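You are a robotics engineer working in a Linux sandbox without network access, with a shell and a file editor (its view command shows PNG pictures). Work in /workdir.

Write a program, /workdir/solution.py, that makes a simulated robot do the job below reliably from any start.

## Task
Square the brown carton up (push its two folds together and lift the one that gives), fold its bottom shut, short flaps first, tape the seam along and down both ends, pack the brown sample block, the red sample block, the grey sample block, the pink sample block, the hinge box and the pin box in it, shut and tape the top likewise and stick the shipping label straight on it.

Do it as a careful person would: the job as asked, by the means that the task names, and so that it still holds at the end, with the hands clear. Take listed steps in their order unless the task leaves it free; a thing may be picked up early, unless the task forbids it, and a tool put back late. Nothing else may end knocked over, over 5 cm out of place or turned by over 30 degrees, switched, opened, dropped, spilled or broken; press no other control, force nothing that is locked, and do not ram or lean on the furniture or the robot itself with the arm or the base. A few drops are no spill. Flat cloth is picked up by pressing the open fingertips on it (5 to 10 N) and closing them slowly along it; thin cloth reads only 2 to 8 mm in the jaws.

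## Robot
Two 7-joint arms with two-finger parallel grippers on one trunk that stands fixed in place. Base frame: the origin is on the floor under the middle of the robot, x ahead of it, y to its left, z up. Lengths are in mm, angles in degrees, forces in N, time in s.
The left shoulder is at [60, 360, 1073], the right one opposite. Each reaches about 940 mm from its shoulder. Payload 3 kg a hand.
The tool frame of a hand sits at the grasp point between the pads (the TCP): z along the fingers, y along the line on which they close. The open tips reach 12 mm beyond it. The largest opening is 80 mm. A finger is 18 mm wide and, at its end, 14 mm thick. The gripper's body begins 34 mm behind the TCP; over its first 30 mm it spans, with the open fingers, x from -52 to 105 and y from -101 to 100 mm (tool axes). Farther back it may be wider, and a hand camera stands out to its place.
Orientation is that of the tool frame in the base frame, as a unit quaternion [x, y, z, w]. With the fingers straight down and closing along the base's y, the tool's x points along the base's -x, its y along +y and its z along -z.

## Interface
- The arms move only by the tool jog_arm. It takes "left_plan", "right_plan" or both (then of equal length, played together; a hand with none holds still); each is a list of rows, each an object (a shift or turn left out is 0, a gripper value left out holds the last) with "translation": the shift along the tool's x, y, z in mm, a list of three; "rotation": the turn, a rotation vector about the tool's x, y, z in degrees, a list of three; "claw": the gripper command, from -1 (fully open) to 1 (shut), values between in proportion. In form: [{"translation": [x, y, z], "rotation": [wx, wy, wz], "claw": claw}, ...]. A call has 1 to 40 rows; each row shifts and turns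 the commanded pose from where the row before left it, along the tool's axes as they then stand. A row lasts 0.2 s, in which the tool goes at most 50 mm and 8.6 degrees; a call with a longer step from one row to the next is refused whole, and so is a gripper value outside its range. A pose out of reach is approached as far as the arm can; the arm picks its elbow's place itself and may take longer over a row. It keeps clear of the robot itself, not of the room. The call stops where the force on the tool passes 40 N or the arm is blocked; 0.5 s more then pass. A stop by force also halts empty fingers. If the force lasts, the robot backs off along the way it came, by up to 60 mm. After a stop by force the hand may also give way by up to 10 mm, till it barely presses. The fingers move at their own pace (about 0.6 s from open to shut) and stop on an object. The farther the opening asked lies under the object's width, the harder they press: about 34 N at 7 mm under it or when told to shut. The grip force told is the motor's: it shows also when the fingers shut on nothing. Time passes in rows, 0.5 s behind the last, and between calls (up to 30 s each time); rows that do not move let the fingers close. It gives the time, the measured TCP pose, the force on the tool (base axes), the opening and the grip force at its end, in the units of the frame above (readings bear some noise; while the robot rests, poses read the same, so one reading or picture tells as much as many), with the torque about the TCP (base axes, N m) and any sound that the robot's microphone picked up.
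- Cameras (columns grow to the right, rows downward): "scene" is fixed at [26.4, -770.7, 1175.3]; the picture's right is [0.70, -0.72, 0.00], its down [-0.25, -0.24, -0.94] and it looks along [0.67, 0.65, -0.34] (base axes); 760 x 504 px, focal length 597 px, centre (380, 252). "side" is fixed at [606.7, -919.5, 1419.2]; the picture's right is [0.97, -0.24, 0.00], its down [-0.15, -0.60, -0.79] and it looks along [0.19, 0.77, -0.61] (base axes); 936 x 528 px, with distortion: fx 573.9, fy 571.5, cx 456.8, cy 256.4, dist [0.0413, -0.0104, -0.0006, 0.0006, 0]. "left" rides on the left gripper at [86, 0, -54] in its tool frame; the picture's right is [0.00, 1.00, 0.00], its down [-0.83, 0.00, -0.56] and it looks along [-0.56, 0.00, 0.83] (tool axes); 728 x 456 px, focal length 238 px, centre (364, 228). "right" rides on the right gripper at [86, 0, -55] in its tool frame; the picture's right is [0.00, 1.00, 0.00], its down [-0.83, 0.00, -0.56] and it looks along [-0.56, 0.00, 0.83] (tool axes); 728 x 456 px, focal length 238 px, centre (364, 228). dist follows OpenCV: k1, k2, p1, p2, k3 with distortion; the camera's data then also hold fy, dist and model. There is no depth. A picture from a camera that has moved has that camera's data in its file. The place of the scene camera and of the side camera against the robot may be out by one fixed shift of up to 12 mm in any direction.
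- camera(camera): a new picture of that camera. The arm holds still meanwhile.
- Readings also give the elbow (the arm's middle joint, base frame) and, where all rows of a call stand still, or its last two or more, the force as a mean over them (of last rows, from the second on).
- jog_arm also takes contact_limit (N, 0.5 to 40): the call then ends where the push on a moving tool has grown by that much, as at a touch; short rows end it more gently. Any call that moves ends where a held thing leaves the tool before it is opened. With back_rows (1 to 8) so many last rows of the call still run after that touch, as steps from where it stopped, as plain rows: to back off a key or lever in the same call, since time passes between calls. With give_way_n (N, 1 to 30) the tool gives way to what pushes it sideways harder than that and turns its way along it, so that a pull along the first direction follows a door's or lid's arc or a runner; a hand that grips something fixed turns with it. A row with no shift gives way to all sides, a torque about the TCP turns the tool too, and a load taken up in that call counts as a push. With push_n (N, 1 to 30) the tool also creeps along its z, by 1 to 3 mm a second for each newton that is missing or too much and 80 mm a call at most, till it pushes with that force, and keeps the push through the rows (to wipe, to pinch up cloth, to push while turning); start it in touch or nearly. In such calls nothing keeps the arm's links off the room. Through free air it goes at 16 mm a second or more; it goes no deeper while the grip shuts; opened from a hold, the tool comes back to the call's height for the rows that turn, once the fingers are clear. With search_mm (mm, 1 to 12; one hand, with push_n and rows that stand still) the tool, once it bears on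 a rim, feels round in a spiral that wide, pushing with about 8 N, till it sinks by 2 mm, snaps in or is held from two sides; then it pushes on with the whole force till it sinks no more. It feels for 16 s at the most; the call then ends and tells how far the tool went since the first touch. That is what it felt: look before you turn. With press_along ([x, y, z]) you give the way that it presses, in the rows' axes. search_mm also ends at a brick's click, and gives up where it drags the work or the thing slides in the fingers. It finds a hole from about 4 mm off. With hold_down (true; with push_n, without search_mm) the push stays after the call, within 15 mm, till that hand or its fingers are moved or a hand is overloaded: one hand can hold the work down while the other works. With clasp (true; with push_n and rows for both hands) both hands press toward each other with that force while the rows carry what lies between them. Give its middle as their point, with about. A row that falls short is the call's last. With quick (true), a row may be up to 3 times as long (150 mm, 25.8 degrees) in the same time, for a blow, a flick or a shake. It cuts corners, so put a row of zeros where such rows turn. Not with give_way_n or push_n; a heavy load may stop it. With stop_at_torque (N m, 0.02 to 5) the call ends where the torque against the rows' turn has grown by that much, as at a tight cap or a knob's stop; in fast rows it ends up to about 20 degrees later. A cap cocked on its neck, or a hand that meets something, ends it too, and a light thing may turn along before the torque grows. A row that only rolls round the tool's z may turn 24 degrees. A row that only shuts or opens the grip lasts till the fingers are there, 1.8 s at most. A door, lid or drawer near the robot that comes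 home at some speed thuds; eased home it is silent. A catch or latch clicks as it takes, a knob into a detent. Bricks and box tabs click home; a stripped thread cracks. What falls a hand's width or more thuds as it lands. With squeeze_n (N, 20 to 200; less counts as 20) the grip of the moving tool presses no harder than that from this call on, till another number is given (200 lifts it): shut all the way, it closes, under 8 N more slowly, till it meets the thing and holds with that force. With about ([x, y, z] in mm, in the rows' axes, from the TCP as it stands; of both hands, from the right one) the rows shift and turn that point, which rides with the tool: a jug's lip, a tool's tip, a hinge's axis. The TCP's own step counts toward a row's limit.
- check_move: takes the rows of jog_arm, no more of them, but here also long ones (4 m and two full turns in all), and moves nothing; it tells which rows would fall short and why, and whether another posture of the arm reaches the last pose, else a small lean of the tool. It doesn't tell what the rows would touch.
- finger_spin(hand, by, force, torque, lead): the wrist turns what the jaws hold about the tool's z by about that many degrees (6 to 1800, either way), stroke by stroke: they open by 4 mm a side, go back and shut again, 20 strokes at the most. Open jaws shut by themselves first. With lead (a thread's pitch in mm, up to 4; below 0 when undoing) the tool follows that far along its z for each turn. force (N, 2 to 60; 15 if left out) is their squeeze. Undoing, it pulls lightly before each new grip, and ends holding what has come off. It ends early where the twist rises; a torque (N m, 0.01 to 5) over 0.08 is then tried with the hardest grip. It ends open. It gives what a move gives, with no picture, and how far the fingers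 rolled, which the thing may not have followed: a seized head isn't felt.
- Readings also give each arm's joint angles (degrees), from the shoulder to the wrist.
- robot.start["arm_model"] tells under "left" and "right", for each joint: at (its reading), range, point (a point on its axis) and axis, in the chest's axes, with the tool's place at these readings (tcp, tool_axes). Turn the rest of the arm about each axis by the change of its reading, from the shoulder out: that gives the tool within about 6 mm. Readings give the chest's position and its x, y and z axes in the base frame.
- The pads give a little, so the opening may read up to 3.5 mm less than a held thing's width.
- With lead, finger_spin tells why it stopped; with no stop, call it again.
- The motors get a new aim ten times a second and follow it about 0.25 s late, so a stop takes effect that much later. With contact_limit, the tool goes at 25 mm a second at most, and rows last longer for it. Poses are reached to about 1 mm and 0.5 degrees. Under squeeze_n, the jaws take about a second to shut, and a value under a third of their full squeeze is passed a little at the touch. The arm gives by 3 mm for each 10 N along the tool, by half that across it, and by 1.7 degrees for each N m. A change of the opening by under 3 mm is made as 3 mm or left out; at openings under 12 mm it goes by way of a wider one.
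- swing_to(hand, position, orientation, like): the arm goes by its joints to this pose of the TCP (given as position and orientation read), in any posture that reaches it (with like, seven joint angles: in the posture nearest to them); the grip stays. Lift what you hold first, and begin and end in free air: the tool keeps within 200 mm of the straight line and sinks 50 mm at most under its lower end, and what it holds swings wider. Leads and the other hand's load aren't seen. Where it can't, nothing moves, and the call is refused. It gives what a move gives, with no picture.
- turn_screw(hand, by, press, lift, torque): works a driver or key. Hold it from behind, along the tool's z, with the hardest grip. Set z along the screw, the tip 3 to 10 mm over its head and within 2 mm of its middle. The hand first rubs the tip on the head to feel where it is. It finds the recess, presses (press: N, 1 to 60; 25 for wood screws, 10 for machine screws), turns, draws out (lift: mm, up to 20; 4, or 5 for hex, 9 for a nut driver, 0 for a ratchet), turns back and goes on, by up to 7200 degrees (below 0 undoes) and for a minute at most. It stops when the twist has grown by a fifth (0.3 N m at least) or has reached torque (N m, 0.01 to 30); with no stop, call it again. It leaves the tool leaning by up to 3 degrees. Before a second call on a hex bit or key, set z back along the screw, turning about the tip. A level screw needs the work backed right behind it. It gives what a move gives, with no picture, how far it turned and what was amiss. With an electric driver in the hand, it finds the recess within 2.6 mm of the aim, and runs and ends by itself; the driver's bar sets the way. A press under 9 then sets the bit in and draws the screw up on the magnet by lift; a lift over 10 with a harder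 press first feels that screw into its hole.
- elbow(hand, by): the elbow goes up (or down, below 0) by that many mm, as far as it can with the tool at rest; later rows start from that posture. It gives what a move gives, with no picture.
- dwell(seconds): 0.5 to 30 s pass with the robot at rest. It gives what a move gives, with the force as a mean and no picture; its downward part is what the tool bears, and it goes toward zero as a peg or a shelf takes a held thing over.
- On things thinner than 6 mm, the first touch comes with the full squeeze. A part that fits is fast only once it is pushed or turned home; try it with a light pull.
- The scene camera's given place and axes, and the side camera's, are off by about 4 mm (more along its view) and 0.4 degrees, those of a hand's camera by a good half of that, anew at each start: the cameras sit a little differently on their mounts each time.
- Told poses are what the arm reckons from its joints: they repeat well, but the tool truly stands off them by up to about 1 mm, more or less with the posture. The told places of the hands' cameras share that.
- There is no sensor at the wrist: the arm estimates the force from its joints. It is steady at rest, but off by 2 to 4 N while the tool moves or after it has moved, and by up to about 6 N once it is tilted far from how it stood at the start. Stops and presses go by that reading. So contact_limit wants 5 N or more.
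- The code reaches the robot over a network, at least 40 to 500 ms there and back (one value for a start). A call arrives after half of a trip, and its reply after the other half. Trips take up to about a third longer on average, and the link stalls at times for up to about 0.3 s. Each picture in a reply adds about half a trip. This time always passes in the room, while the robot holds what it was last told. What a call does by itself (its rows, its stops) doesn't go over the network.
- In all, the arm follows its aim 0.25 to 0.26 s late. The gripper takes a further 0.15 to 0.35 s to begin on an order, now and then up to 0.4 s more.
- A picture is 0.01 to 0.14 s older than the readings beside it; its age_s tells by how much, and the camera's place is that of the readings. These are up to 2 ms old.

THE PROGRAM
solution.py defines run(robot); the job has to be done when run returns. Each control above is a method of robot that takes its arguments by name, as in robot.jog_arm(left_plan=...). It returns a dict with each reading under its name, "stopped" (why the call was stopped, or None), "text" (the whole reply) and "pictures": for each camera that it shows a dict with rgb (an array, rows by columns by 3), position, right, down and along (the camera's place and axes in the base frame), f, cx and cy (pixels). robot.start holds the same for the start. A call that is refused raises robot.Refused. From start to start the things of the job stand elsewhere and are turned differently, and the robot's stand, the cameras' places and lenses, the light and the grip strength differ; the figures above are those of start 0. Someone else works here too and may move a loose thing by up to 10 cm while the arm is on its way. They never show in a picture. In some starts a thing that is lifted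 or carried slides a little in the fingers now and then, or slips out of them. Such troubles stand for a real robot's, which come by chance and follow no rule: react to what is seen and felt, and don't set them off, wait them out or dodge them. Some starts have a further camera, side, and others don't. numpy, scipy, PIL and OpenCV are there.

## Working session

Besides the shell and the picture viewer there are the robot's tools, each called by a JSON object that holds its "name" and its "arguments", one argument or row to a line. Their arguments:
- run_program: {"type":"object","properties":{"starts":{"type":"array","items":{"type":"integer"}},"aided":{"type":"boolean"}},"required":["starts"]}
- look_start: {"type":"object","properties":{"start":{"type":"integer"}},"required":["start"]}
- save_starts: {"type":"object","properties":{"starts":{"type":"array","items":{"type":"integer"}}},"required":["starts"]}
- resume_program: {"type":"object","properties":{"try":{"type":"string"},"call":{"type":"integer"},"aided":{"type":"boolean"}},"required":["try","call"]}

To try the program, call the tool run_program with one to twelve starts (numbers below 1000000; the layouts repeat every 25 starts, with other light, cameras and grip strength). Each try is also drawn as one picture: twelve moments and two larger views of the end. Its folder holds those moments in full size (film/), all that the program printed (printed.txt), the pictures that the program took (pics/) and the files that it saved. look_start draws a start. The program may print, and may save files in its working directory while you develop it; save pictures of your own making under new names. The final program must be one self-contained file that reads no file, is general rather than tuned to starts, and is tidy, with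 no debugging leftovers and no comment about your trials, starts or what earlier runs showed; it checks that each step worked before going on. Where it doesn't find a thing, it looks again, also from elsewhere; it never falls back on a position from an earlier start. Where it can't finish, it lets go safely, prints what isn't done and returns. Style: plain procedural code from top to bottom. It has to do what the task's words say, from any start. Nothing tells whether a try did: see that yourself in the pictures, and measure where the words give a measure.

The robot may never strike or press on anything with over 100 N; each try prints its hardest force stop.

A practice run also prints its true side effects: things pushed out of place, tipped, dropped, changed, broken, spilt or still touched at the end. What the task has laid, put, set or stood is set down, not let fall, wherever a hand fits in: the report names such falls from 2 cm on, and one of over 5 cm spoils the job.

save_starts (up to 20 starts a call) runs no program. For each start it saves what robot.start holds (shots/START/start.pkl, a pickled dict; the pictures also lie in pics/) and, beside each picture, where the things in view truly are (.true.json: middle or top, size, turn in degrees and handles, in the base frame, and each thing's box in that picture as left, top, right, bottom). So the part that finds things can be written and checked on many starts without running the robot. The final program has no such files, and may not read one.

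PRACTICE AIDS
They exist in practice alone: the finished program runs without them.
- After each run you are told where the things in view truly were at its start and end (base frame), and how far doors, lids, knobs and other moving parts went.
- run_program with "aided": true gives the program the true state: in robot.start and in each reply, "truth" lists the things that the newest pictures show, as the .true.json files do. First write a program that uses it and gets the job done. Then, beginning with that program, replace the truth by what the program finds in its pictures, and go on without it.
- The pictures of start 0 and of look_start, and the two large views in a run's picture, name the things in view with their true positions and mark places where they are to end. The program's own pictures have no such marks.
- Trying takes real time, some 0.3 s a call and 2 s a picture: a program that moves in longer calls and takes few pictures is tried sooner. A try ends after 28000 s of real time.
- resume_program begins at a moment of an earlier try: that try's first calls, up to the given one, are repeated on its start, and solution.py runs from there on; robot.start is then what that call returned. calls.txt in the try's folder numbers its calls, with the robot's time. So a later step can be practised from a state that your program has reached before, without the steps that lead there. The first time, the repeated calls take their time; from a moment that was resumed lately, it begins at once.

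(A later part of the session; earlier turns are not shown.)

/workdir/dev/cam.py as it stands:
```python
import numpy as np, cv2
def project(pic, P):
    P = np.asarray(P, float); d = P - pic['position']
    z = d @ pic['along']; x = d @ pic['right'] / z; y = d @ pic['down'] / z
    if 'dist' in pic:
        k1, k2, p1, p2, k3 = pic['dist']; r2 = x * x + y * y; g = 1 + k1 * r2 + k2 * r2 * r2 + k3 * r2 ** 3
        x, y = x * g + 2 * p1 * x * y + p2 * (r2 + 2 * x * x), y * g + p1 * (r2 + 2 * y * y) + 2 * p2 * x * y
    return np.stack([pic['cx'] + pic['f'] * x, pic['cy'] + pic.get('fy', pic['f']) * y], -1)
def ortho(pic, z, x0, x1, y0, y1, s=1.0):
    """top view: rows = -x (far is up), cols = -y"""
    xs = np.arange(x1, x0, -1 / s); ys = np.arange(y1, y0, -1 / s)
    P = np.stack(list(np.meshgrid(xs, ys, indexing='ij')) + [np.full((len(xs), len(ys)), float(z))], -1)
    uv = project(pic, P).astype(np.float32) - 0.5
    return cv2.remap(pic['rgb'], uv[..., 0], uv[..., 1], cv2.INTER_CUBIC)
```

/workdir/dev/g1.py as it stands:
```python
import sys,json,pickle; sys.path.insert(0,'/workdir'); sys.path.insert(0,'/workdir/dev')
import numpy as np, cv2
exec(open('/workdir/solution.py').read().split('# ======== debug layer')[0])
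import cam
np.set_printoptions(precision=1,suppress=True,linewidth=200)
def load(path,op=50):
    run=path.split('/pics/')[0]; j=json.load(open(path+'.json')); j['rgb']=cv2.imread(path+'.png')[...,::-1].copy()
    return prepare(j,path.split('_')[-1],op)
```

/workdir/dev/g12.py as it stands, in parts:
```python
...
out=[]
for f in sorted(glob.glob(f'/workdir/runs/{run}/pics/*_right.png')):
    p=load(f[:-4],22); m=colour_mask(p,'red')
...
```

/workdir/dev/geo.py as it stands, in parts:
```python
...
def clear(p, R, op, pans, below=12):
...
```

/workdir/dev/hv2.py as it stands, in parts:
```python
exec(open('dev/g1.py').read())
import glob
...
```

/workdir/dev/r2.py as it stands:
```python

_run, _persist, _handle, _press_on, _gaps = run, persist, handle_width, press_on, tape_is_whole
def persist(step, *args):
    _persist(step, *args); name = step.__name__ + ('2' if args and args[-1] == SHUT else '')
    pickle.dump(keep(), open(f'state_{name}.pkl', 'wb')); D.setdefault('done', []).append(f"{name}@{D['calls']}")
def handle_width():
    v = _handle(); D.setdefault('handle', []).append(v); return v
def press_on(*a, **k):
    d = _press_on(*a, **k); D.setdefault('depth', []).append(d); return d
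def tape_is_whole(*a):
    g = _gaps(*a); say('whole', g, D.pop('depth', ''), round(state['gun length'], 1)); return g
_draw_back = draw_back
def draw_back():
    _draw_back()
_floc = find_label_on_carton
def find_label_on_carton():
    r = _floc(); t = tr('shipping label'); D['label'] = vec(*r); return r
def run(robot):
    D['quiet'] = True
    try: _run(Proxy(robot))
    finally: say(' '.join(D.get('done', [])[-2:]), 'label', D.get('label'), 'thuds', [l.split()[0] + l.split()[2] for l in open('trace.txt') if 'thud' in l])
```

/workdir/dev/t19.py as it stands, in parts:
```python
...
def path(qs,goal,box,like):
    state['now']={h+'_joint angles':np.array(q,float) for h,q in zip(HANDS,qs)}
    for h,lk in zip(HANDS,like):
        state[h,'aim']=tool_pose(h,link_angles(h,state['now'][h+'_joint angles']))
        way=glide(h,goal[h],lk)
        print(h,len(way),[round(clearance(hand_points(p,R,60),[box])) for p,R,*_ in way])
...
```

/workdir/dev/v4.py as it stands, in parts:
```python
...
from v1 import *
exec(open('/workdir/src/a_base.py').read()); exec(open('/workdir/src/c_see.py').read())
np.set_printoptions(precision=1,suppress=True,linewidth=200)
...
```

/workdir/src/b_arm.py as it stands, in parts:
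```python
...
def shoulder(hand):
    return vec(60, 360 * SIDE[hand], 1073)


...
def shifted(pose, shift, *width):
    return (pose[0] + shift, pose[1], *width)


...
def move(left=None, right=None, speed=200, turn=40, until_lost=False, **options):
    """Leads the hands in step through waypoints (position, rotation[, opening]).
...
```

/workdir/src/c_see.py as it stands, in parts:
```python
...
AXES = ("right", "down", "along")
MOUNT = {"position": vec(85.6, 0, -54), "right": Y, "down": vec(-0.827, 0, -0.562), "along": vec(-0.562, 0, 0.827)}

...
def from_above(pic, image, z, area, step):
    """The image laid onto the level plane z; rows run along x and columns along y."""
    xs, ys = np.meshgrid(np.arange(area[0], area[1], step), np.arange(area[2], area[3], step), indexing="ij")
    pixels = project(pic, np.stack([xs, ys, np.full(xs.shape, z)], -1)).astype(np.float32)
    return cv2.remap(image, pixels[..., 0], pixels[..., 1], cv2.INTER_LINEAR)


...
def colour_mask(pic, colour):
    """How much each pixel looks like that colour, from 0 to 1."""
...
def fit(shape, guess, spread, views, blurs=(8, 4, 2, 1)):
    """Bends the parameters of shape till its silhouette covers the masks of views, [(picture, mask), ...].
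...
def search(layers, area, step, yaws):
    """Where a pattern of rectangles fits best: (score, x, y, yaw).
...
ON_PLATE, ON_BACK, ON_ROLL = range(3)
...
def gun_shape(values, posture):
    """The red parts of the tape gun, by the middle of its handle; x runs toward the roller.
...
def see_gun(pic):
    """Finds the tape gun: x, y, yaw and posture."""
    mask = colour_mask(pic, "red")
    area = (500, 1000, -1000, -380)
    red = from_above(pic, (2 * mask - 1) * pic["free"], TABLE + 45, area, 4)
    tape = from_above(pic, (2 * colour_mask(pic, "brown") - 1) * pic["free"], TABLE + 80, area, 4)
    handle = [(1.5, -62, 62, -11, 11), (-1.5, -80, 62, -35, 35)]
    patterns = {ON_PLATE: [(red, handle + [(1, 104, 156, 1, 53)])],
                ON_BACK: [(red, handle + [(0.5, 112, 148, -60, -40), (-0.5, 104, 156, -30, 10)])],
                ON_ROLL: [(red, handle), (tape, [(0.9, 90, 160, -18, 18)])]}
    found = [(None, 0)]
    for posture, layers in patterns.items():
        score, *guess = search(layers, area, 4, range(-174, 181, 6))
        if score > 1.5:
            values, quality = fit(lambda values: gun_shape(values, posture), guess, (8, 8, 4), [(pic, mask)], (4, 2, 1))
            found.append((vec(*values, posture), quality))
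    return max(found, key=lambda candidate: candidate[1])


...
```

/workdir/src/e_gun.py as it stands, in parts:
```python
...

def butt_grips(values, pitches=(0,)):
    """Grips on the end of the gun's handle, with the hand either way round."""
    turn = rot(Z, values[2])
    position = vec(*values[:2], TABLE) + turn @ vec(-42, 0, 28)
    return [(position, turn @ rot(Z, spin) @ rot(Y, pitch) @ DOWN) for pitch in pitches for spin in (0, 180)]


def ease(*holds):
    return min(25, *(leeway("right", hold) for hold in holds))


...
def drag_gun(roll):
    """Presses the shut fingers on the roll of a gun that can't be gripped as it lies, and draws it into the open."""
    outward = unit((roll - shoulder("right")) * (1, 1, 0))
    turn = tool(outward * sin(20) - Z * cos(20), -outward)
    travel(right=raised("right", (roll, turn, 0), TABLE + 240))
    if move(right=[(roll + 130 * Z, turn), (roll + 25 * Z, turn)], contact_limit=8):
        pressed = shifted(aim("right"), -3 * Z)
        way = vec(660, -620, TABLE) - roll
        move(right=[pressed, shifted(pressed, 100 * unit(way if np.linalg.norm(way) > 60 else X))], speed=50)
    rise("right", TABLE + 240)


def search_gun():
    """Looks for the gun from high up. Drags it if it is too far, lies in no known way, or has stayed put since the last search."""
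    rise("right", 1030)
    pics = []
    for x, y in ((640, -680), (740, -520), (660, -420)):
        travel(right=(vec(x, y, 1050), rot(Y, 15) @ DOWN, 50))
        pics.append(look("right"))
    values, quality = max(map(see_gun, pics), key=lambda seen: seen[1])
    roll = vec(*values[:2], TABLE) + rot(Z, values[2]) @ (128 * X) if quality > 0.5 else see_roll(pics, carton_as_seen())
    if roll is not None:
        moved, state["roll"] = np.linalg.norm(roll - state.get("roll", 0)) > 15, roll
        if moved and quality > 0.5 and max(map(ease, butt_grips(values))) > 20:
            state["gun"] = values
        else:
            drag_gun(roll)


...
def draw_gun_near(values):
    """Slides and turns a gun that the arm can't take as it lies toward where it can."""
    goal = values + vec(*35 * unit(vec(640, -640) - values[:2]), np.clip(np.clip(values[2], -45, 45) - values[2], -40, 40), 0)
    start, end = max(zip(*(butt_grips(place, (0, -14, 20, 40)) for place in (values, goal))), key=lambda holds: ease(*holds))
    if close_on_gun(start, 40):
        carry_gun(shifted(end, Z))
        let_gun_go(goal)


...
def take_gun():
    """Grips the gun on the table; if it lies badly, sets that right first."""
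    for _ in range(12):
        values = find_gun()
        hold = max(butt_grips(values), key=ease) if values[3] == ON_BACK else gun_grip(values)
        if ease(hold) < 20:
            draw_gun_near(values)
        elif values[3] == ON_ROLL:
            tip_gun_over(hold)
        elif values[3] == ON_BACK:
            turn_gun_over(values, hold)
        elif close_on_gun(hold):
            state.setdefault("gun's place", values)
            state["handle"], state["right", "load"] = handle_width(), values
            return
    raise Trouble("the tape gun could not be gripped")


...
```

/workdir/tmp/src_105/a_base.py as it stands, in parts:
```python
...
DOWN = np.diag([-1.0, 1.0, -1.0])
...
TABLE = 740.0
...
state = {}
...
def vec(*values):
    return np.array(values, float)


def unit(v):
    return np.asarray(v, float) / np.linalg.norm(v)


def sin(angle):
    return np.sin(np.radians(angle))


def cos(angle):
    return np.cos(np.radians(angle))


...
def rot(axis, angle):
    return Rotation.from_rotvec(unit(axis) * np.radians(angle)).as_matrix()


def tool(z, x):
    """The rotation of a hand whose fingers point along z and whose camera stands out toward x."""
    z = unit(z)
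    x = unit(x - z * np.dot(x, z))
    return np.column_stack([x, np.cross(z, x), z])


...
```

{"name": "run_program", "arguments": {
  "starts": [6,10,13,16,17,20],
  "aided": true
}}

```text
start 6: the program ran to its end; ended at 346 s after 188 calls; force stops 0; side effects: none; picture: runs/108_start6/film.png
truly, at the start (base frame, mm): brown carton middle [709.0, -138.0, 742.0], turned -91.0 degrees; sample block middle [591.0, 50.0, 751.0], turned 172.0 degrees; brown carton inside top [665.0, -137.0, 828.0], turned -91.0 degrees; sample block middle [595.0, 133.0, 751.0], turned 22.0 degrees; sample block middle [685.0, 45.0, 751.0], turned -105.0 degrees; sample block middle [683.0, 146.0, 751.0], turned -80.0 degrees; hinge box middle [776.0, 91.0, 756.0], turned -72.0 degrees; pin box middle [764.0, 193.0, 756.0], turned 126.0 degrees; shipping label middle [869.0, 68.0, 815.0], turned -99.0 degrees; brown carton back bottom flap middle [611.0, -305.0, 752.0], turned to 0.0 degrees (shut 90.0, open 0.0); brown carton front bottom flap middle [615.0, -135.0, 742.0], turned to 0.0 degrees (shut 90.0, open 0.0); brown carton left bottom flap middle [620.0, -100.0, 749.0], turned to 0.0 degrees (shut 90.0, open 0.0); brown carton right bottom flap middle [614.0, -341.0, 745.0], turned to -0.0 degrees (shut 90.0, open 0.0); brown carton back wall middle [705.0, -307.0, 752.0], turned to 178.0 degrees (shut 90.0, open 0.0); brown carton left wall middle [710.0, -103.0, 749.0], turned to 2.0 degrees (shut 90.0, open 0.0); brown carton right wall middle [704.0, -343.0, 745.0], turned to 2.0 degrees (shut 90.0, open 0.0)
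truly, at the end (base frame, mm): brown carton middle [706.0, -134.0, 746.0], turned -90.0 degrees; sample block middle [591.0, 50.0, 751.0], turned 172.0 degrees; brown carton inside top [661.0, -137.0, 833.0], turned -90.0 degrees; sample block middle [595.0, 133.0, 751.0], turned 22.0 degrees; sample block middle [685.0, 45.0, 751.0], turned -105.0 degrees; sample block middle [683.0, 146.0, 751.0], turned -80.0 degrees; hinge box middle [776.0, 91.0, 756.0], turned -72.0 degrees; pin box middle [764.0, 193.0, 756.0], turned 126.0 degrees; shipping label middle [869.0, 68.0, 815.0], turned -99.0 degrees; red tape gun middle [789.0, -520.0, 772.0], turned 141.0 degrees; brown carton right top flap middle [794.0, -340.0, 742.0], turned to 0.1 degrees (shut 90.0, open 0.0); brown carton back top flap middle [798.0, -305.0, 750.0], turned to 0.2 degrees (shut 90.0, open 0.0); brown carton right wall middle [704.0, -339.0, 742.0], turned to 2.0 degrees (shut 90.0, open 0.0); leaflet middle [1044.0, -258.0, 873.0], turned -92.0 degrees; brown carton back wall middle [705.0, -304.0, 750.0], turned to 178.0 degrees (shut 90.0, open 0.0); brown carton left bottom flap middle [616.0, -99.0, 754.0], turned to 0.3 degrees (shut 90.0, open 0.0)
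truly, parts that move: brown carton back bottom flap turns from 90 (shut) to 0 (open) degrees: 0 at the start, 0 to 0.1 on the way, 0.1 at the end; brown carton front bottom flap turns from 90 (shut) to 0 (open) degrees: 0 at the start, 0 to 0 on the way, 0 at the end; brown carton left bottom flap turns from 90 (shut) to 0 (open) degrees: 0 at the start, 0 to 0.3 on the way, 0.3 at the end; brown carton right bottom flap turns from 90 (shut) to 0 (open) degrees: -0 at the start, -0 to 0.2 on the way, 0.2 at the end; brown carton back wall turns from 90 (shut) to 0 (open) degrees: 178 at the start, 178 to 178 on the way, 178 at the end; brown carton left wall turns from 90 (shut) to 0 (open) degrees: 2 at the start, 2 to 2 on the way, 2 at the end; brown carton right wall turns from 90 (shut) to 0 (open) degrees: 2 at the start, 2 to 2 on the way, 2 at the end; brown carton right top flap turns from 90 (shut) to 0 (open) degrees: -0 at the start, -0 to 0.1 on the way, 0.1 at the end
0 90 50 0.0 ok 38 39 search tip_gu search 
1 70 0 0.0 ok 91 44 search drag_g[832,-664,761,-176] search turn_g 
put_gun_back: right hand out of reach, approached as far as the arm can: row 1 (row 1: the arm is stretched; short by 16.0 mm and 0.0 degrees)
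put_gun_back: right hand out of reach, approached as far as the arm can: row 1 (row 1: the arm is stretched; short by 25.0 mm and 0.0 degrees)
put_gun_back: right hand out of reach, approached as far as the arm can: row 1 (row 1: the arm is stretched; short by 24.0 mm and 0.0 degrees)
put_gun_back: right hand out of reach, approached as far as the arm can: row 1 (row 1: the arm is stretched; short by 13.0 mm and 0.0 degrees)
2 90 67 0.6 FAIL 149 39 search drag_g[873,-565,775,141] search drag_g[873,-565,775,141] search drag_g[873,-565,775,141] search drag_g[873,-565,775,141] [[873.0, -565.0, 775.0]]

start 10: the program ran to its end; ended at 257 s after 131 calls; force stops 0; side effects: none; picture: runs/108_start10/film.png
truly, at the start (base frame, mm): brown carton middle [711.0, -150.0, 742.0], turned -84.0 degrees; sample block middle [588.0, 148.0, 751.0], turned 8.0 degrees; brown carton inside top [667.0, -155.0, 828.0], turned -84.0 degrees; sample block middle [708.0, 277.0, 751.0], turned 64.0 degrees; sample block middle [619.0, 32.0, 751.0], turned -85.0 degrees; sample block middle [611.0, 264.0, 751.0], turned -4.0 degrees; hinge box middle [751.0, 130.0, 756.0], turned -81.0 degrees; pin box middle [870.0, 239.0, 756.0], turned 147.0 degrees; shipping label middle [844.0, 101.0, 815.0], turned -100.0 degrees; brown carton left bottom flap middle [618.0, -125.0, 749.0], turned to 0.0 degrees (shut 90.0, open 0.0); brown carton front bottom flap middle [618.0, -160.0, 742.0], turned to 0.0 degrees (shut 90.0, open 0.0); brown carton left wall middle [708.0, -115.0, 749.0], turned to 2.0 degrees (shut 90.0, open 0.0); brown carton back bottom flap middle [636.0, -329.0, 752.0], turned to 0.0 degrees (shut 90.0, open 0.0); brown carton back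 wall middle [729.0, -319.0, 752.0], turned to 178.0 degrees (shut 90.0, open 0.0); brown carton left top flap middle [797.0, -106.0, 749.0], turned to 0.0 degrees (shut 90.0, open 0.0); brown carton front top flap middle [805.0, -140.0, 742.0], turned to 0.0 degrees (shut 90.0, open 0.0)
truly, at the end (base frame, mm): brown carton middle [711.0, -150.0, 742.0], turned -84.0 degrees; sample block middle [588.0, 148.0, 751.0], turned 8.0 degrees; brown carton inside top [667.0, -155.0, 828.0], turned -84.0 degrees; sample block middle [708.0, 277.0, 751.0], turned 64.0 degrees; sample block middle [619.0, 32.0, 751.0], turned -85.0 degrees; sample block middle [611.0, 264.0, 751.0], turned -4.0 degrees; hinge box middle [751.0, 130.0, 756.0], turned -81.0 degrees; pin box middle [870.0, 239.0, 756.0], turned 147.0 degrees; shipping label middle [844.0, 101.0, 815.0], turned -100.0 degrees; red tape gun middle [903.0, -701.0, 769.0], turned 110.0 degrees; brown carton right top flap middle [822.0, -345.0, 745.0], turned to -0.0 degrees (shut 90.0, open 0.0); brown carton right wall middle [733.0, -354.0, 745.0], turned to 2.0 degrees (shut 90.0, open 0.0); brown carton back top flap middle [822.0, -309.0, 752.0], turned to 0.0 degrees (shut 90.0, open 0.0); brown carton back wall middle [729.0, -319.0, 752.0], turned to 178.0 degrees (shut 90.0, open 0.0); brown carton right bottom flap middle [643.0, -363.0, 745.0], turned to -0.0 degrees (shut 90.0, open 0.0); brown carton left bottom flap middle [618.0, -125.0, 749.0], turned to 0.0 degrees (shut 90.0, open 0.0)
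truly, parts that move: brown carton left bottom flap turns from 90 (shut) to 0 (open) degrees: 0 at the start, 0 to 0 on the way, 0 at the end; brown carton front bottom flap turns from 90 (shut) to 0 (open) degrees: 0 at the start, 0 to 0 on the way, 0 at the end; brown carton left wall turns from 90 (shut) to 0 (open) degrees: 2 at the start, 2 to 2 on the way, 2 at the end; brown carton back bottom flap turns from 90 (shut) to 0 (open) degrees: 0 at the start, 0 to 0 on the way, 0 at the end; brown carton back wall turns from 90 (shut) to 0 (open) degrees: 178 at the start, 178 to 178 on the way, 178 at the end; brown carton left top flap turns from 90 (shut) to 0 (open) degrees: 0 at the start, 0 to 0 on the way, 0 at the end; brown carton front top flap turns from 90 (shut) to 0 (open) degrees: 0 at the start, 0 to 0 on the way, 0 at the end; brown carton right bottom flap turns from 90 (shut) to 0 (open) degrees: -0 at the start, -0 to -0 on the way, -0 at the end
0 90 34 0.0 ok 38 39 search tip_gu search 
put_gun_back: right hand out of reach, approached as far as the arm can: row 1 (row 1: the arm is stretched; short by 10.0 mm and 0.0 degrees)
put_gun_back: right hand out of reach, approached as far as the arm can: row 2 (row 2: the arm is stretched; short by 40.0 mm and 0.0 degrees)
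put_gun_back: right hand out of reach, approached as far as the arm can: row 1 (row 1: the arm is stretched; short by 9.0 mm and 0.0 degrees)
put_gun_back: right hand out of reach, approached as far as the arm can: row 2 (row 2: the arm is stretched; short by 40.0 mm and 0.0 degrees)
1 90 104 0.5 FAIL 92 39 search drag_g[951,-783,769,110] search drag_g[951,-783,769,110] search drag_g[951,-783,769,110] search drag_g[951,-783,769,110] [[951.0, -783.0, 769.0]]

start 13: the program ran to its end; ended at 993 s after 461 calls; force stops 0; side effects: none; picture: runs/108_start13/film.png
truly, at the start (base frame, mm): brown carton middle [740.0, -123.0, 742.0], turned -90.0 degrees; sample block middle [619.0, 150.0, 751.0], turned -170.0 degrees; brown carton inside top [695.0, -123.0, 828.0], turned -90.0 degrees; sample block middle [591.0, 262.0, 751.0], turned 110.0 degrees; sample block middle [785.0, 60.0, 751.0], turned 94.0 degrees; sample block middle [670.0, 77.0, 751.0], turned -177.0 degrees; hinge box middle [667.0, 296.0, 756.0], turned 96.0 degrees; pin box middle [731.0, 179.0, 756.0], turned -153.0 degrees; shipping label middle [913.0, 89.0, 815.0], turned -109.0 degrees; brown carton back bottom flap middle [646.0, -293.0, 752.0], turned to 0.0 degrees (shut 90.0, open 0.0); brown carton right bottom flap middle [650.0, -328.0, 745.0], turned to -0.0 degrees (shut 90.0, open 0.0); brown carton back wall middle [740.0, -293.0, 752.0], turned to 178.0 degrees (shut 90.0, open 0.0); brown carton front bottom flap middle [646.0, -123.0, 742.0], turned to 0.0 degrees (shut 90.0, open 0.0); brown carton left bottom flap middle [650.0, -88.0, 749.0], turned to 0.0 degrees (shut 90.0, open 0.0); brown carton right wall middle [740.0, -328.0, 745.0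], turned to 2.0 degrees (shut 90.0, open 0.0); brown carton left wall middle [740.0, -88.0, 749.0], turned to 2.0 degrees (shut 90.0, open 0.0)
truly, at the end (base frame, mm): brown carton middle [740.0, -123.0, 742.0], turned -90.0 degrees; sample block middle [619.0, 150.0, 751.0], turned -170.0 degrees; brown carton inside top [695.0, -123.0, 828.0], turned -90.0 degrees; sample block middle [591.0, 262.0, 751.0], turned 110.0 degrees; sample block middle [785.0, 60.0, 751.0], turned 94.0 degrees; sample block middle [670.0, 77.0, 751.0], turned -177.0 degrees; hinge box middle [667.0, 296.0, 756.0], turned 96.0 degrees; pin box middle [731.0, 179.0, 756.0], turned -153.0 degrees; shipping label middle [913.0, 89.0, 815.0], turned -109.0 degrees; red tape gun middle [741.0, -646.0, 767.0], turned 128.0 degrees; brown carton left bottom flap middle [650.0, -88.0, 749.0], turned to 0.0 degrees (shut 90.0, open 0.0)
truly, parts that move: brown carton back bottom flap turns from 90 (shut) to 0 (open) degrees: 0 at the start, 0 to 0 on the way, 0 at the end; brown carton right bottom flap turns from 90 (shut) to 0 (open) degrees: -0 at the start, -0 to -0 on the way, -0 at the end; brown carton back wall turns from 90 (shut) to 0 (open) degrees: 178 at the start, 178 to 178 on the way, 178 at the end; brown carton front bottom flap turns from 90 (shut) to 0 (open) degrees: 0 at the start, 0 to 0 on the way, 0 at the end; brown carton left bottom flap turns from 90 (shut) to 0 (open) degrees: 0 at the start, 0 to 0 on the way, 0 at the end; brown carton right wall turns from 90 (shut) to 0 (open) degrees: 2 at the start, 2 to 2 on the way, 2 at the end; brown carton left wall turns from 90 (shut) to 0 (open) degrees: 2 at the start, 2 to 2 on the way, 2 at the end; brown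 carton back top flap turns from 90 (shut) to 0 (open) degrees: 0 at the start, 0 to 0 on the way, 0 at the end
0 90 14 0.0 ok 38 55 search drag_g[756,-672,772,135] search drag_g[856,-673,772,135] search turn_g 
1 90 0 0.0 ok 107 55 search drag_g[756,-696,772,132] search drag_g[854,-695,772,132] search turn_g 
2 90 111 0.3 ok 177 66 search drag_g[907,-742,769,124] search drag_g[824,-725,769,132] search drag_g[740,-705,769,139] search drag_g[815,-727,769,126] search 
put_gun_back: the tape gun was not found
put_gun_back: the tape gun was not found
put_gun_back: right hand out of reach, approached as far as the arm can: row 1 (row 1: the arm is stretched; short by 17.0 mm and 0.0 degrees)
put_gun_back: right hand out of reach, approached as far as the arm can: row 1 (row 1: the arm is stretched; short by 22.0 mm and 0.0 degrees)
3 70 0 0.0 FAIL 257 204 search drag_g[880,-672,761,-167] search drag_g[780,-742,761,139] search drag_g[878,-748,769,138] search drag_g[782,-721,761,138] search drag_g[880,-731,761,137] search drag_g[785,-717,761,137] search drag_g[887,-721,761,136] search drag_g[788,-724,761,136] search drag_g[887,-733,761,135] search drag_g[792,-721,761,135] search drag_g[889,-729,761,134] search drag_g[792,-725,761,133] search drag_g[888,-739,761,131] search drag_g[791,-727,761,130] search drag_g[888,-732,769,130] search draw_g search drag_g[786,-730,761,128] search drag_g[786,-730,761,128] [[786.0, -730.0, 761.0]]

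start 16: the program ran to its end; ended at 201 s after 104 calls; force stops 0; side effects: none; picture: runs/108_start16/film.png
truly, at the start (base frame, mm): brown carton middle [735.0, -105.0, 742.0], turned -90.0 degrees; sample block middle [676.0, 275.0, 751.0], turned 176.0 degrees; brown carton inside top [690.0, -105.0, 828.0], turned -90.0 degrees; sample block middle [597.0, 145.0, 751.0], turned 132.0 degrees; sample block middle [681.0, 95.0, 751.0], turned -93.0 degrees; sample block middle [814.0, 250.0, 751.0], turned 127.0 degrees; hinge box middle [761.0, 95.0, 756.0], turned -88.0 degrees; pin box middle [591.0, 282.0, 756.0], turned 88.0 degrees; shipping label middle [865.0, 125.0, 815.0], turned -90.0 degrees; brown carton front bottom flap middle [641.0, -105.0, 742.0], turned to 0.0 degrees (shut 90.0, open 0.0); brown carton left bottom flap middle [645.0, -70.0, 749.0], turned to 0.0 degrees (shut 90.0, open 0.0); brown carton back bottom flap middle [641.0, -275.0, 752.0], turned to 0.0 degrees (shut 90.0, open 0.0); brown carton left wall middle [735.0, -70.0, 749.0], turned to 2.0 degrees (shut 90.0, open 0.0); brown carton right bottom flap middle [645.0, -310.0, 745.0], turned to -0.0 degrees (shut 90.0, open 0.0); brown carton back wall middle [735.0, -275.0, 752.0], turned to 178.0 degrees (shut 90.0, open 0.0); brown carton right wall middle [735.0, -311.0, 745.0], turned to 2.0 degrees (shut 90.0, open 0.0)
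truly, at the end (base frame, mm): brown carton middle [735.0, -105.0, 742.0], turned -90.0 degrees; sample block middle [676.0, 275.0, 751.0], turned 176.0 degrees; brown carton inside top [690.0, -105.0, 828.0], turned -90.0 degrees; sample block middle [597.0, 145.0, 751.0], turned 132.0 degrees; sample block middle [681.0, 95.0, 751.0], turned -93.0 degrees; sample block middle [814.0, 250.0, 751.0], turned 127.0 degrees; hinge box middle [761.0, 95.0, 756.0], turned -88.0 degrees; pin box middle [591.0, 282.0, 756.0], turned 88.0 degrees; shipping label middle [865.0, 125.0, 815.0], turned -90.0 degrees; brown carton right bottom flap middle [645.0, -310.0, 745.0], turned to -0.0 degrees (shut 90.0, open 0.0); brown carton back bottom flap middle [641.0, -275.0, 752.0], turned to 0.0 degrees (shut 90.0, open 0.0); brown carton right wall middle [735.0, -311.0, 745.0], turned to 2.0 degrees (shut 90.0, open 0.0); brown carton back wall middle [735.0, -275.0, 752.0], turned to 178.0 degrees (shut 90.0, open 0.0); brown carton right top flap middle [825.0, -310.0, 745.0], turned to -0.0 degrees (shut 90.0, open 0.0); red tape gun middle [798.0, -639.0, 767.0], turned 146.0 degrees; brown carton back top flap middle [829.0, -275.0, 752.0], turned to 0.0 degrees (shut 90.0, open 0.0)
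truly, parts that move: brown carton front bottom flap turns from 90 (shut) to 0 (open) degrees: 0 at the start, 0 to 0 on the way, 0 at the end; brown carton left bottom flap turns from 90 (shut) to 0 (open) degrees: 0 at the start, 0 to 0 on the way, 0 at the end; brown carton back bottom flap turns from 90 (shut) to 0 (open) degrees: 0 at the start, 0 to 0 on the way, 0 at the end; brown carton left wall turns from 90 (shut) to 0 (open) degrees: 2 at the start, 2 to 2 on the way, 2 at the end; brown carton right bottom flap turns from 90 (shut) to 0 (open) degrees: -0 at the start, -0 to -0 on the way, -0 at the end; brown carton back wall turns from 90 (shut) to 0 (open) degrees: 178 at the start, 178 to 178 on the way, 178 at the end; brown carton right wall turns from 90 (shut) to 0 (open) degrees: 2 at the start, 2 to 2 on the way, 2 at the end; brown carton left top flap turns from 90 (shut) to 0 (open) degrees: 0 at the start, 0 to 0 on the way, 0 at the end
put_gun_back: the right arm can't reach [ 967. -767.  980.]
put_gun_back: the right arm can't reach [ 967. -769.  980.]
put_gun_back: the right arm can't reach [ 967. -767.  980.]
put_gun_back: the right arm can't reach [ 967. -767.  980.]
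0 70 0 0.0 FAIL 38 66 search drag_g[945,-657,761,-159] search drag_g[864,-698,761,165] search drag_g[764,-698,761,146] search drag_g[865,-706,761,146] search drag_g[865,-706,761,146] search drag_g[865,-706,761,146] search drag_g[865,-706,761,146] [[865.0, -706.0, 761.0]]

start 17: the program ran to its end; ended at 140 s after 89 calls; force stops 0; side effects: none; picture: runs/108_start17/film.png
truly, at the start (base frame, mm): brown carton middle [721.0, -156.0, 742.0], turned -99.0 degrees; sample block middle [654.0, 56.0, 751.0], turned -95.0 degrees; brown carton inside top [677.0, -149.0, 828.0], turned -99.0 degrees; sample block middle [614.0, 287.0, 751.0], turned -131.0 degrees; sample block middle [771.0, 45.0, 751.0], turned 140.0 degrees; sample block middle [676.0, 171.0, 751.0], turned -158.0 degrees; hinge box middle [781.0, 240.0, 756.0], turned 17.0 degrees; pin box middle [765.0, 149.0, 756.0], turned -95.0 degrees; shipping label middle [898.0, 123.0, 815.0], turned -83.0 degrees; brown carton left bottom flap middle [638.0, -106.0, 749.0], turned to 0.0 degrees (shut 90.0, open 0.0); brown carton front bottom flap middle [628.0, -140.0, 742.0], turned to 0.0 degrees (shut 90.0, open 0.0); brown carton left wall middle [726.0, -121.0, 749.0], turned to 2.0 degrees (shut 90.0, open 0.0); brown carton back bottom flap middle [600.0, -308.0, 752.0], turned to 0.0 degrees (shut 90.0, open 0.0); brown carton back wall middle [693.0, -324.0, 752.0], turned to 178.0 degrees (shut 90.0, open 0.0); brown carton right bottom flap middle [598.0, -343.0, 745.0], turned to -0.0 degrees (shut 90.0, open 0.0); brown carton left top flap middle [815.0, -136.0, 749.0], turned to 0.0 degrees (shut 90.0, open 0.0)
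truly, at the end (base frame, mm): brown carton middle [721.0, -156.0, 742.0], turned -99.0 degrees; sample block middle [654.0, 56.0, 751.0], turned -95.0 degrees; brown carton inside top [677.0, -149.0, 828.0], turned -99.0 degrees; sample block middle [614.0, 287.0, 751.0], turned -131.0 degrees; sample block middle [771.0, 45.0, 751.0], turned 140.0 degrees; sample block middle [676.0, 171.0, 751.0], turned -158.0 degrees; hinge box middle [781.0, 240.0, 756.0], turned 17.0 degrees; pin box middle [765.0, 149.0, 756.0], turned -95.0 degrees; shipping label middle [898.0, 123.0, 815.0], turned -83.0 degrees; red tape gun middle [746.0, -633.0, 767.0], turned 173.0 degrees; brown carton right top flap middle [776.0, -373.0, 745.0], turned to -0.0 degrees (shut 90.0, open 0.0); brown carton back top flap middle [785.0, -339.0, 752.0], turned to 0.0 degrees (shut 90.0, open 0.0); leaflet middle [1046.0, -322.0, 873.0], turned -92.0 degrees; brown carton right wall middle [687.0, -358.0, 745.0], turned to 2.0 degrees (shut 90.0, open 0.0); brown carton back wall middle [693.0, -324.0, 752.0], turned to 178.0 degrees (shut 90.0, open 0.0); brown carton left bottom flap middle [638.0, -106.0, 749.0], turned to 0.0 degrees (shut 90.0, open 0.0)
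truly, parts that move: brown carton left bottom flap turns from 90 (shut) to 0 (open) degrees: 0 at the start, 0 to 0 on the way, 0 at the end; brown carton front bottom flap turns from 90 (shut) to 0 (open) degrees: 0 at the start, 0 to 0 on the way, 0 at the end; brown carton left wall turns from 90 (shut) to 0 (open) degrees: 2 at the start, 2 to 2 on the way, 2 at the end; brown carton back bottom flap turns from 90 (shut) to 0 (open) degrees: 0 at the start, 0 to 0 on the way, 0 at the end; brown carton back wall turns from 90 (shut) to 0 (open) degrees: 178 at the start, 178 to 178 on the way, 178 at the end; brown carton right bottom flap turns from 90 (shut) to 0 (open) degrees: -0 at the start, -0 to -0 on the way, -0 at the end; brown carton left top flap turns from 90 (shut) to 0 (open) degrees: 0 at the start, 0 to 0 on the way, 0 at the end; brown carton right wall turns from 90 (shut) to 0 (open) degrees: 2 at the start, 2 to 2 on the way, 2 at the end
put_gun_back: right hand out of reach, approached as far as the arm can: row 1 (row 1: the arm is stretched; short by 9.0 mm and 0.0 degrees)
put_gun_back: right hand out of reach, approached as far as the arm can: row 1 (row 1: the arm is stretched; short by 11.0 mm and 0.0 degrees)
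put_gun_back: right hand out of reach, approached as far as the arm can: row 1 (row 1: the arm is stretched; short by 12.0 mm and 0.0 degrees)
put_gun_back: right hand out of reach, approached as far as the arm can: row 1 (row 1: the arm is stretched; short by 12.0 mm and 0.0 degrees)
0 70 0 0.0 FAIL 38 51 search drag_g[861,-556,761,-120] search drag_g[837,-662,761,173] search drag_g[837,-662,761,173] search drag_g[837,-662,761,173] search drag_g[837,-662,761,173] [[837.0, -662.0, 761.0]]

start 20: the program ran to its end; ended at 256 s after 133 calls; force stops 0; side effects: none; picture: runs/108_start20/film.png
truly, at the start (base frame, mm): brown carton middle [735.0, -155.0, 742.0], turned -90.0 degrees; sample block middle [601.0, 45.0, 751.0], turned -87.0 degrees; brown carton inside top [690.0, -155.0, 828.0], turned -90.0 degrees; sample block middle [579.0, 230.0, 751.0], turned -178.0 degrees; sample block middle [772.0, 46.0, 751.0], turned -28.0 degrees; sample block middle [707.0, 159.0, 751.0], turned -133.0 degrees; hinge box middle [583.0, 132.0, 756.0], turned 24.0 degrees; pin box middle [816.0, 215.0, 756.0], turned -18.0 degrees; shipping label middle [865.0, 75.0, 815.0], turned -90.0 degrees; brown carton front bottom flap middle [641.0, -155.0, 742.0], turned to 0.0 degrees (shut 90.0, open 0.0); brown carton back bottom flap middle [641.0, -325.0, 752.0], turned to 0.0 degrees (shut 90.0, open 0.0); brown carton left bottom flap middle [645.0, -120.0, 749.0], turned to 0.0 degrees (shut 90.0, open 0.0); brown carton right bottom flap middle [645.0, -360.0, 745.0], turned to -0.0 degrees (shut 90.0, open 0.0); brown carton back wall middle [735.0, -325.0, 752.0], turned to 178.0 degrees (shut 90.0, open 0.0); brown carton left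 wall middle [735.0, -120.0, 749.0], turned to 2.0 degrees (shut 90.0, open 0.0); brown carton right wall middle [735.0, -360.0, 745.0], turned to 2.0 degrees (shut 90.0, open 0.0)
truly, at the end (base frame, mm): brown carton middle [735.0, -153.0, 742.0], turned -90.0 degrees; sample block middle [601.0, 45.0, 751.0], turned -87.0 degrees; brown carton inside top [690.0, -153.0, 828.0], turned -90.0 degrees; sample block middle [579.0, 230.0, 751.0], turned -178.0 degrees; sample block middle [772.0, 46.0, 751.0], turned -28.0 degrees; sample block middle [707.0, 159.0, 751.0], turned -133.0 degrees; hinge box middle [583.0, 132.0, 756.0], turned 24.0 degrees; pin box middle [816.0, 215.0, 756.0], turned -18.0 degrees; shipping label middle [865.0, 75.0, 815.0], turned -90.0 degrees; red tape gun middle [801.0, -633.0, 769.0], turned -172.0 degrees; brown carton right top flap middle [825.0, -358.0, 745.0], turned to 0.1 degrees (shut 90.0, open 0.0); brown carton back top flap middle [829.0, -323.0, 752.0], turned to 0.1 degrees (shut 90.0, open 0.0); brown carton right wall middle [735.0, -358.0, 745.0], turned to 2.0 degrees (shut 90.0, open 0.0); leaflet middle [1084.0, -290.0, 873.0], turned -90.0 degrees; brown carton back wall middle [735.0, -323.0, 752.0], turned to 178.0 degrees (shut 90.0, open 0.0); brown carton right bottom flap middle [645.0, -358.0, 745.0], turned to 0.0 degrees (shut 90.0, open 0.0)
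truly, parts that move: brown carton front bottom flap turns from 90 (shut) to 0 (open) degrees: 0 at the start, 0 to 0 on the way, 0 at the end; brown carton back bottom flap turns from 90 (shut) to 0 (open) degrees: 0 at the start, 0 to 0.4 on the way, 0.3 at the end; brown carton left bottom flap turns from 90 (shut) to 0 (open) degrees: 0 at the start, 0 to 0.3 on the way, 0.3 at the end; brown carton right bottom flap turns from 90 (shut) to 0 (open) degrees: -0 at the start, -0.1 to 0.1 on the way, 0 at the end; brown carton back wall turns from 90 (shut) to 0 (open) degrees: 178 at the start, 178 to 178 on the way, 178 at the end; brown carton left wall turns from 90 (shut) to 0 (open) degrees: 2 at the start, 2 to 2 on the way, 2 at the end; brown carton right wall turns from 90 (shut) to 0 (open) degrees: 2 at the start, 2 to 2 on the way, 2 at the end; brown carton right top flap turns from 90 (shut) to 0 (open) degrees: -0 at the start, -0 to 0.1 on the way, 0.1 at the end
put_gun_back: right hand out of reach, approached as far as the arm can: row 1 (row 1: the arm is stretched; short by 26.0 mm and 0.0 degrees)
put_gun_back: right hand out of reach, approached as far as the arm can: row 1 (row 1: the arm is stretched; short by 25.0 mm and 0.0 degrees)
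put_gun_back: right hand out of reach, approached as far as the arm can: row 1 (row 1: the arm is stretched; short by 10.0 mm and 0.0 degrees)
put_gun_back: right hand out of reach, approached as far as the arm can: row 1 (row 1: the arm is stretched; short by 11.0 mm and 0.0 degrees)
0 90 108 0.3 FAIL 39 94 search drag_g[891,-534,770,156] search drag_g[891,-534,770,156] search drag_g[891,-534,770,156] search drag_g[845,-548,769,-177] search drag_g[781,-618,769,-175] search drag_g[881,-635,769,179] search drag_g[791,-600,769,-171] search drag_g[891,-602,769,-172] search drag_g[891,-602,769,-172] [[891.0, -602.0, 769.0]]
```

```bash
cd /workdir && sed -n '155,163p' runs/108_start6/trace.txt | sed -E 's/ T\[[^]]*\]//g' | cut -c1-260; sed -n '62,68p' runs/108_start17/trace.txt | sed -E 's/ T\[[^]]*\]//g' | cut -c1-260; grep -n "out of reach" runs/108_start{6,17,20}/trace.txt | sed -E 's/ T\[[^]]*\]//g' | cut -c1-160
```

```text
89 139.9 settle   
runs/108_start6/trace.txt:116:157 301.2 drag_gun [892, -616, 964] F[0.6, -0.2, -0.1] o0.0 q[-19, 70, 6, 30, -6, 61, 1]  right hand out of reach, approached as f
runs/108_start6/trace.txt:123:167 316.0 drag_gun [892, -616, 971] F[-1.0, 1.0, -0.2] o0.0 q[-18, 70, 3, 27, -3, 63, 1]  right hand out of reach, approached as f
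runs/108_start6/trace.txt:130:177 330.1 drag_gun [892, -615, 970] F[-0.2, 0.6, -0.1] o0.0 q[-17, 70, 0, 28, 0, 62, 0]  right hand out of reach, approached as fa
runs/108_start6/trace.txt:137:187 344.4 drag_gun [892, -616, 962] F[0.1, 0.2, -1.1] o0.0 q[-17, 71, -1, 27, 1, 62, 0]  right hand out of reach, approached as fa
runs/108_start17/trace.txt:40:58 96.7 drag_gun [884, -642, 964] F[-2.1, 0.0, 0.0] o0.0 q[-17, 71, -8, 27, 8, 62, -1]  right hand out of reach, approached as far
runs/108_start17/trace.txt:47:68 111.1 drag_gun [883, -646, 964] F[-0.9, -0.7, -0.7] o0.0 q[-18, 72, -4, 25, 4, 63, -1]  right hand out of reach, approached as 
runs/108_start17/trace.txt:54:78 125.1 drag_gun [883, -644, 965] F[-1.5, 0.3, -0.6] o0.0 q[-19, 69, -1, 31, 2, 60, 0]  right hand out of reach, approached as fa
runs/108_start17/trace.txt:61:88 138.8 drag_gun [882, -646, 966] F[-1.4, 0.9, -1.6] o0.0 q[-19, 69, -1, 30, 1, 61, 0]  right hand out of reach, approached as fa
runs/108_start20/trace.txt:32:47 80.9 drag_gun [907, -560, 970] F[0.4, 1.2, 1.0] o0.0 q[-12, 71, -5, 26, 5, 63, -1]  right hand out of reach, approached as far 
runs/108_start20/trace.txt:39:57 95.8 drag_gun [907, -561, 970] F[-0.4, 0.2, 0.8] o0.0 q[-12, 71, -4, 26, 4, 63, -1]  right hand out of reach, approached as far
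runs/108_start20/trace.txt:86:122 239.8 drag_gun [906, -563, 966] F[-1.1, 1.7, 0.1] o0.0 q[-13, 69, -1, 31, 1, 60, 0]  right hand out of reach, approached as fa
runs/108_start20/trace.txt:93:132 255.1 drag_gun [906, -563, 966] F[-1.1, 0.7, 1.3] o0.0 q[-13, 70, -1, 28, 2, 62, 0]  right hand out of reach, approached as fa
```

```bash
cd /workdir && cat > dev/hv3.py <<'EOF'
exec(open('dev/g1.py').read())
import glob,os,re
def allp(pic,w):
    mask = colour_mask(pic, "red"); area = (500, 1000, -1000, -380)
    red = from_above(pic, (2 * mask - 1) * pic["free"], TABLE + 45, area, 4)
    tape = from_above(pic, (2 * colour_mask(pic, "brown") - 1) * pic["free"], TABLE + 80, area, 4)
    handle = [(1.5, -62, 62, -11, 11), (-1.5, -80, 62, -35, 35)]
    patterns = {ON_PLATE: [(red, handle + [(1, 104, 156, 1, 53)])],
                ON_BACK: [(red, handle + [(0.5, 112, 148, -60, -40), (-0.5, 104, 156, -30, 10)])],
                ON_ROLL: [(red, handle), (tape, [(w, 90, 160, -18, 18)])]}
    out=[]
    for posture, layers in patterns.items():
        score, *guess = search(layers, area, 4, range(-174, 181, 6))
        if score>1.0:
            values, quality = fit(lambda values: gun_shape(values, posture), guess, (8, 8, 4), [(pic, mask)], (4, 2, 1))
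            out.append(f"{'PBR'[posture]}{np.round(values).astype(int).tolist()}s{score:.1f}q{quality:.2f}".replace(' ',''))
    return ' '.join(out)
for run in sys.argv[1:]:
    state.clear()
    fs=sorted(glob.glob(f'runs/{run}/pics/*_right.png'))
    load(fs[1][:-4],80)
    sel=[f for f in fs if abs(json.load(open(f[:-4]+'.json'))['position'][2]-1124)<4]
    print(run,len(sel))
    for f in sel[-3:]: print('  ',os.path.basename(f)[:3],allp(load(f[:-4]),0.9))
EOF
python - <<'EOF'
import json,glob
print([ (f[-14:-11],[round(a) for a in json.load(open(f))['position']]) for f in sorted(glob.glob('/workdir/runs/108_start17/pics/*_right.json'))][-6:])
EOF
python dev/hv3.py 108_start6 108_start16 108_start17 108_start20 108_start13 107_start10 107_start11 107_start0
```

```text
[('090', [570, -682, 1124]), ('092', [671, -521, 1124]), ('094', [590, -422, 1124]), ('101', [570, -682, 1125]), ('104', [672, -521, 1125]), ('106', [591, -421, 1125])]
108_start6 25
   215 P[878,-561,142]s1.1q0.96 B[883,-579,167]s1.5q0.35 R[800,-517,148]s1.5q0.38
   217 P[874,-562,143]s2.7q0.95 B[872,-559,-38]s1.9q0.99 R[866,-562,-49]s1.9q0.52
   219 P[879,-549,150]s1.3q0.85 B[897,-542,-171]s1.2q0.13 R[781,-529,137]s1.1q0.23
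108_start16 22
   122 B[859,-703,-31]s2.0q0.80 R[874,-716,157]s1.2q0.60
   124 P[892,-723,-31]s1.1q0.64 B[869,-710,146]s2.3q0.78 R[875,-712,-40]s1.2q0.35
   127 P[904,-722,-22]s1.3q0.60 B[869,-710,146]s2.1q0.71 R[876,-542,-170]s1.1q1.00
108_start17 16
   101 B[837,-667,172]s2.3q0.81 R[718,-583,135]s1.2q0.16
   104 P[853,-664,-7]s1.6q0.91 B[838,-664,173]s2.3q0.83 R[853,-662,-3]s1.6q0.42
   106 P[853,-663,-8]s1.3q0.50 B[838,-665,174]s2.0q0.73 R[861,-656,18]s1.3q0.51
108_start20 28
   154 P[891,-601,-171]s2.4q0.88 B[900,-599,8]s1.6q0.88 R[892,-598,-171]s1.6q0.75
   157 P[889,-601,-172]s2.6q0.98 B[882,-604,8]s1.9q0.98 R[887,-603,-181]s1.7q0.43
   159 P[885,-592,-167]s1.3q0.94 B[865,-562,-118]s1.3q0.28 R[867,-604,165]s1.3q0.88
108_start13 88
   507 P[791,-736,-52]s1.6q0.91 B[788,-728,127]s2.0q0.87 R[792,-738,-62]s1.6q0.57
   509 B[787,-727,129]s2.3q0.79 R[958,-405,178]s1.1q1.00
   511 B[789,-728,129]s2.2q0.73
107_start10 4
   053 P[729,-594,-44]s1.7q0.35 B[785,-624,-21]s1.7q0.35 R[863,-680,144]s2.0q0.85
   055 P[876,-681,-20]s1.2q0.50 B[864,-679,-30]s1.3q0.35 R[867,-681,143]s2.1q0.83
   057 P[884,-692,-27]s1.1q0.52 B[880,-693,132]s1.3q0.36 R[874,-685,142]s1.9q0.69
107_start11 16
   089 P[776,-620,-8]s1.8q0.28 B[968,-625,159]s1.4q0.59 R[815,-622,186]s1.4q0.36
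   092 B[992,-719,165]s1.1q0.57 R[928,-629,181]s1.3q0.90
   094 B[1009,-708,175]s1.2q0.59 R[928,-667,153]s1.5q1.00
107_start0 7
   070 B[863,-549,-145]s1.2q0.76 R[776,-559,29]s1.4q0.29
   072 B[867,-572,-155]s2.4q0.82 R[743,-566,60]s1.4q0.22
   074 B[871,-556,-147]s1.1q0.70 R[739,-583,90]s1.3q0.23
```

```bash
cd /workdir && python - <<'EOF'
s=open('src/c_see.py').read()
s=s.replace("found.append((vec(*values, posture), quality))","found.append((vec(*values, posture), quality * min(1, (score - 1) / 1.3)))")
open('src/c_see.py','w').write(s)

s=open('src/e_gun.py').read()
a=s.index('def butt_grips'); b=s.index('def ease')
s=s[:a]+'''def handle_grips(values, kinds=((-42, 0), (-42, -14), (-42, 20), (-42, 40), (30, 0))):
    """Grips of some kinds (how far along the gun's handle, the hand's lean), with the hand either way round."""
    position, turn = vec(*values[:2], TABLE), rot(Z, values[2])
    return [(position + turn @ vec(along, 0, 28), turn @ rot(Z, spin) @ rot(Y, lean) @ DOWN) for along, lean in kinds for spin in (0, 180)]


'''+s[b:]
s=s.replace("max(map(ease, butt_grips(values))) > 20","max(map(ease, handle_grips(values))) > 20")
s=s.replace("max(zip(*(butt_grips(place, (0, -14, 20, 40)) for place in (values, goal))), key=lambda holds: ease(*holds))","max(zip(handle_grips(values), handle_grips(goal)), key=lambda holds: ease(*holds))")
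s=s.replace("max(butt_grips(values), key=ease) if","max(handle_grips(values, [(-42, 0)]), key=ease) if")
s=s.replace('''        way = vec(660, -620, TABLE) - roll
        move(right=[pressed, shifted(pressed, 100 * unit(way if np.linalg.norm(way) > 60 else X))], speed=50)
''','''        way = vec(620, -690, TABLE) - roll
        length = np.linalg.norm(way)
        move(right=[pressed, shifted(pressed, min(length, 130) * unit(way) if length > 60 else 70 * Y)], speed=50)
''')
s=s.replace('''    turn = tool(outward * sin(20) - Z * cos(20), -outward)
''','''    turn = tool(outward * sin(20) - Z * cos(20), -outward)
    roll = roll - outward * max(0, (roll - shoulder("right")) @ outward - 845)
''')
open('src/e_gun.py','w').write(s)
EOF
bash dev/mk.sh; cat > dev/hv4.py <<'EOF'
exec(open('dev/g1.py').read())
import glob,os,re
for run in sys.argv[1:]:
    state.clear()
    fs=sorted(glob.glob(f'{run}/pics/*_right.png'))
    pos={f:json.load(open(f[:-4]+'.json'))['position'] for f in fs}
    sv=[f for f in fs if 1100<pos[f][2]<1160 and pos[f][1]<-300]
    cl=[f for f in fs if abs(pos[f][2]-974)<3 and pos[f][1]<-480]
    u=lambda fs:list({tuple(np.round(np.array(pos[f])/8)):f for f in fs}.values())
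    print(os.path.basename(run),[f"{see_gun(load(f[:-4],80))[1]:.2f}" for f in u(sv)[:3]],[(lambda v,q:f"{'-' if v is None else 'PBR'[int(v[3])]}{q:.2f}")(*see_gun(load(f[:-4]))) for f in u(cl)[:7]])
EOF
python dev/hv4.py runs/087_* runs/105_* runs/108_start{6,10,13} 2>&1 | tr -d "'"
```

```text
built 1908
087_start200 [0.98, 1.00, 0.97] [P0.99, P1.00, -0.00, -0.00]
087_start202 [0.98, 0.99, 0.95] [P0.91, P0.93, -0.00, -0.00]
087_start204 [0.98, 0.99, 0.97] [P0.95, P0.94, P0.96, -0.00, -0.00]
087_start205 [1.00, 0.99, 0.42] [P0.93, P0.92, -0.00, -0.00]
087_start206 [1.00, 1.00, 0.98] [P0.94, P0.94, P0.01, -0.00, -0.00]
087_start207 [0.96, 1.00, 0.89] [P1.00, P1.00, -0.00, -0.00]
087_start209 [0.99, 1.00, 0.89] [P0.97, P0.97, P0.98, -0.00]
087_start211 [0.81, 0.88, 0.99] [P1.00, P0.98, P0.99, -0.00, -0.00]
087_start214 [0.98, 1.00, 0.94] [P0.99, P1.00, -0.00, -0.00]
087_start215 [1.00, 1.00, 0.83] [P0.98, P0.98, P0.99]
087_start216 [1.00, 1.00, 0.99] [P1.00, P0.99, -0.00, -0.00]
087_start218 [1.00, 1.00, 1.00] [P0.98, P0.97, P0.99, P1.00, -0.00, -0.00]
105_start201 [0.88, 0.99, 0.84] [P0.96, P0.96, P0.99]
105_start206 [1.00, 1.00, 0.98] [P0.95, P0.95, P0.95]
105_start210 [1.00, 0.99, 0.71] [P0.95, P0.97, -0.00, -0.00]
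105_start212 [0.99, 1.00, 0.97] [P1.00, P1.00, P1.00, -0.00, -0.00]
105_start219 [0.99, 1.00, 0.96] [P0.96, P0.45, P0.85, P0.77]
105_start222 [0.99, 1.00, 0.95] [P0.99, P0.98, P0.98, P0.97, -0.00, -0.00]
105_start223 [0.99, 1.00, 0.91] [P0.96, P0.95, P0.93, P0.97, -0.00, -0.00]
108_start6 [0.99, 1.00, 0.98] [P0.99, P1.00, R0.71, P0.99, B0.74, B0.72, P1.00]
108_start10 [1.00, 1.00, 0.69] [P0.99, P0.98, R0.67, P0.98]
108_start13 [1.00, 1.00, 0.98] [P0.98, P0.97, P0.99, B0.69, P0.99, B0.52, B0.69]
```

```bash
cd /workdir && sed -i 's|quality \* min(1, (score - 1) / 1.3)|quality * min(1, (score - 1) / 1.2)|' src/c_see.py && bash dev/mk.sh dbg.py r2.py && bash dev/dry.sh 13 3 | tail -2; bash dev/mk.sh dbg.py x3.py
```

```text
built 1997
[404 794s] whole False [0, 0, 0, 0, 0] 175.0
The carton is packed, taped and labelled.
built 2002
```

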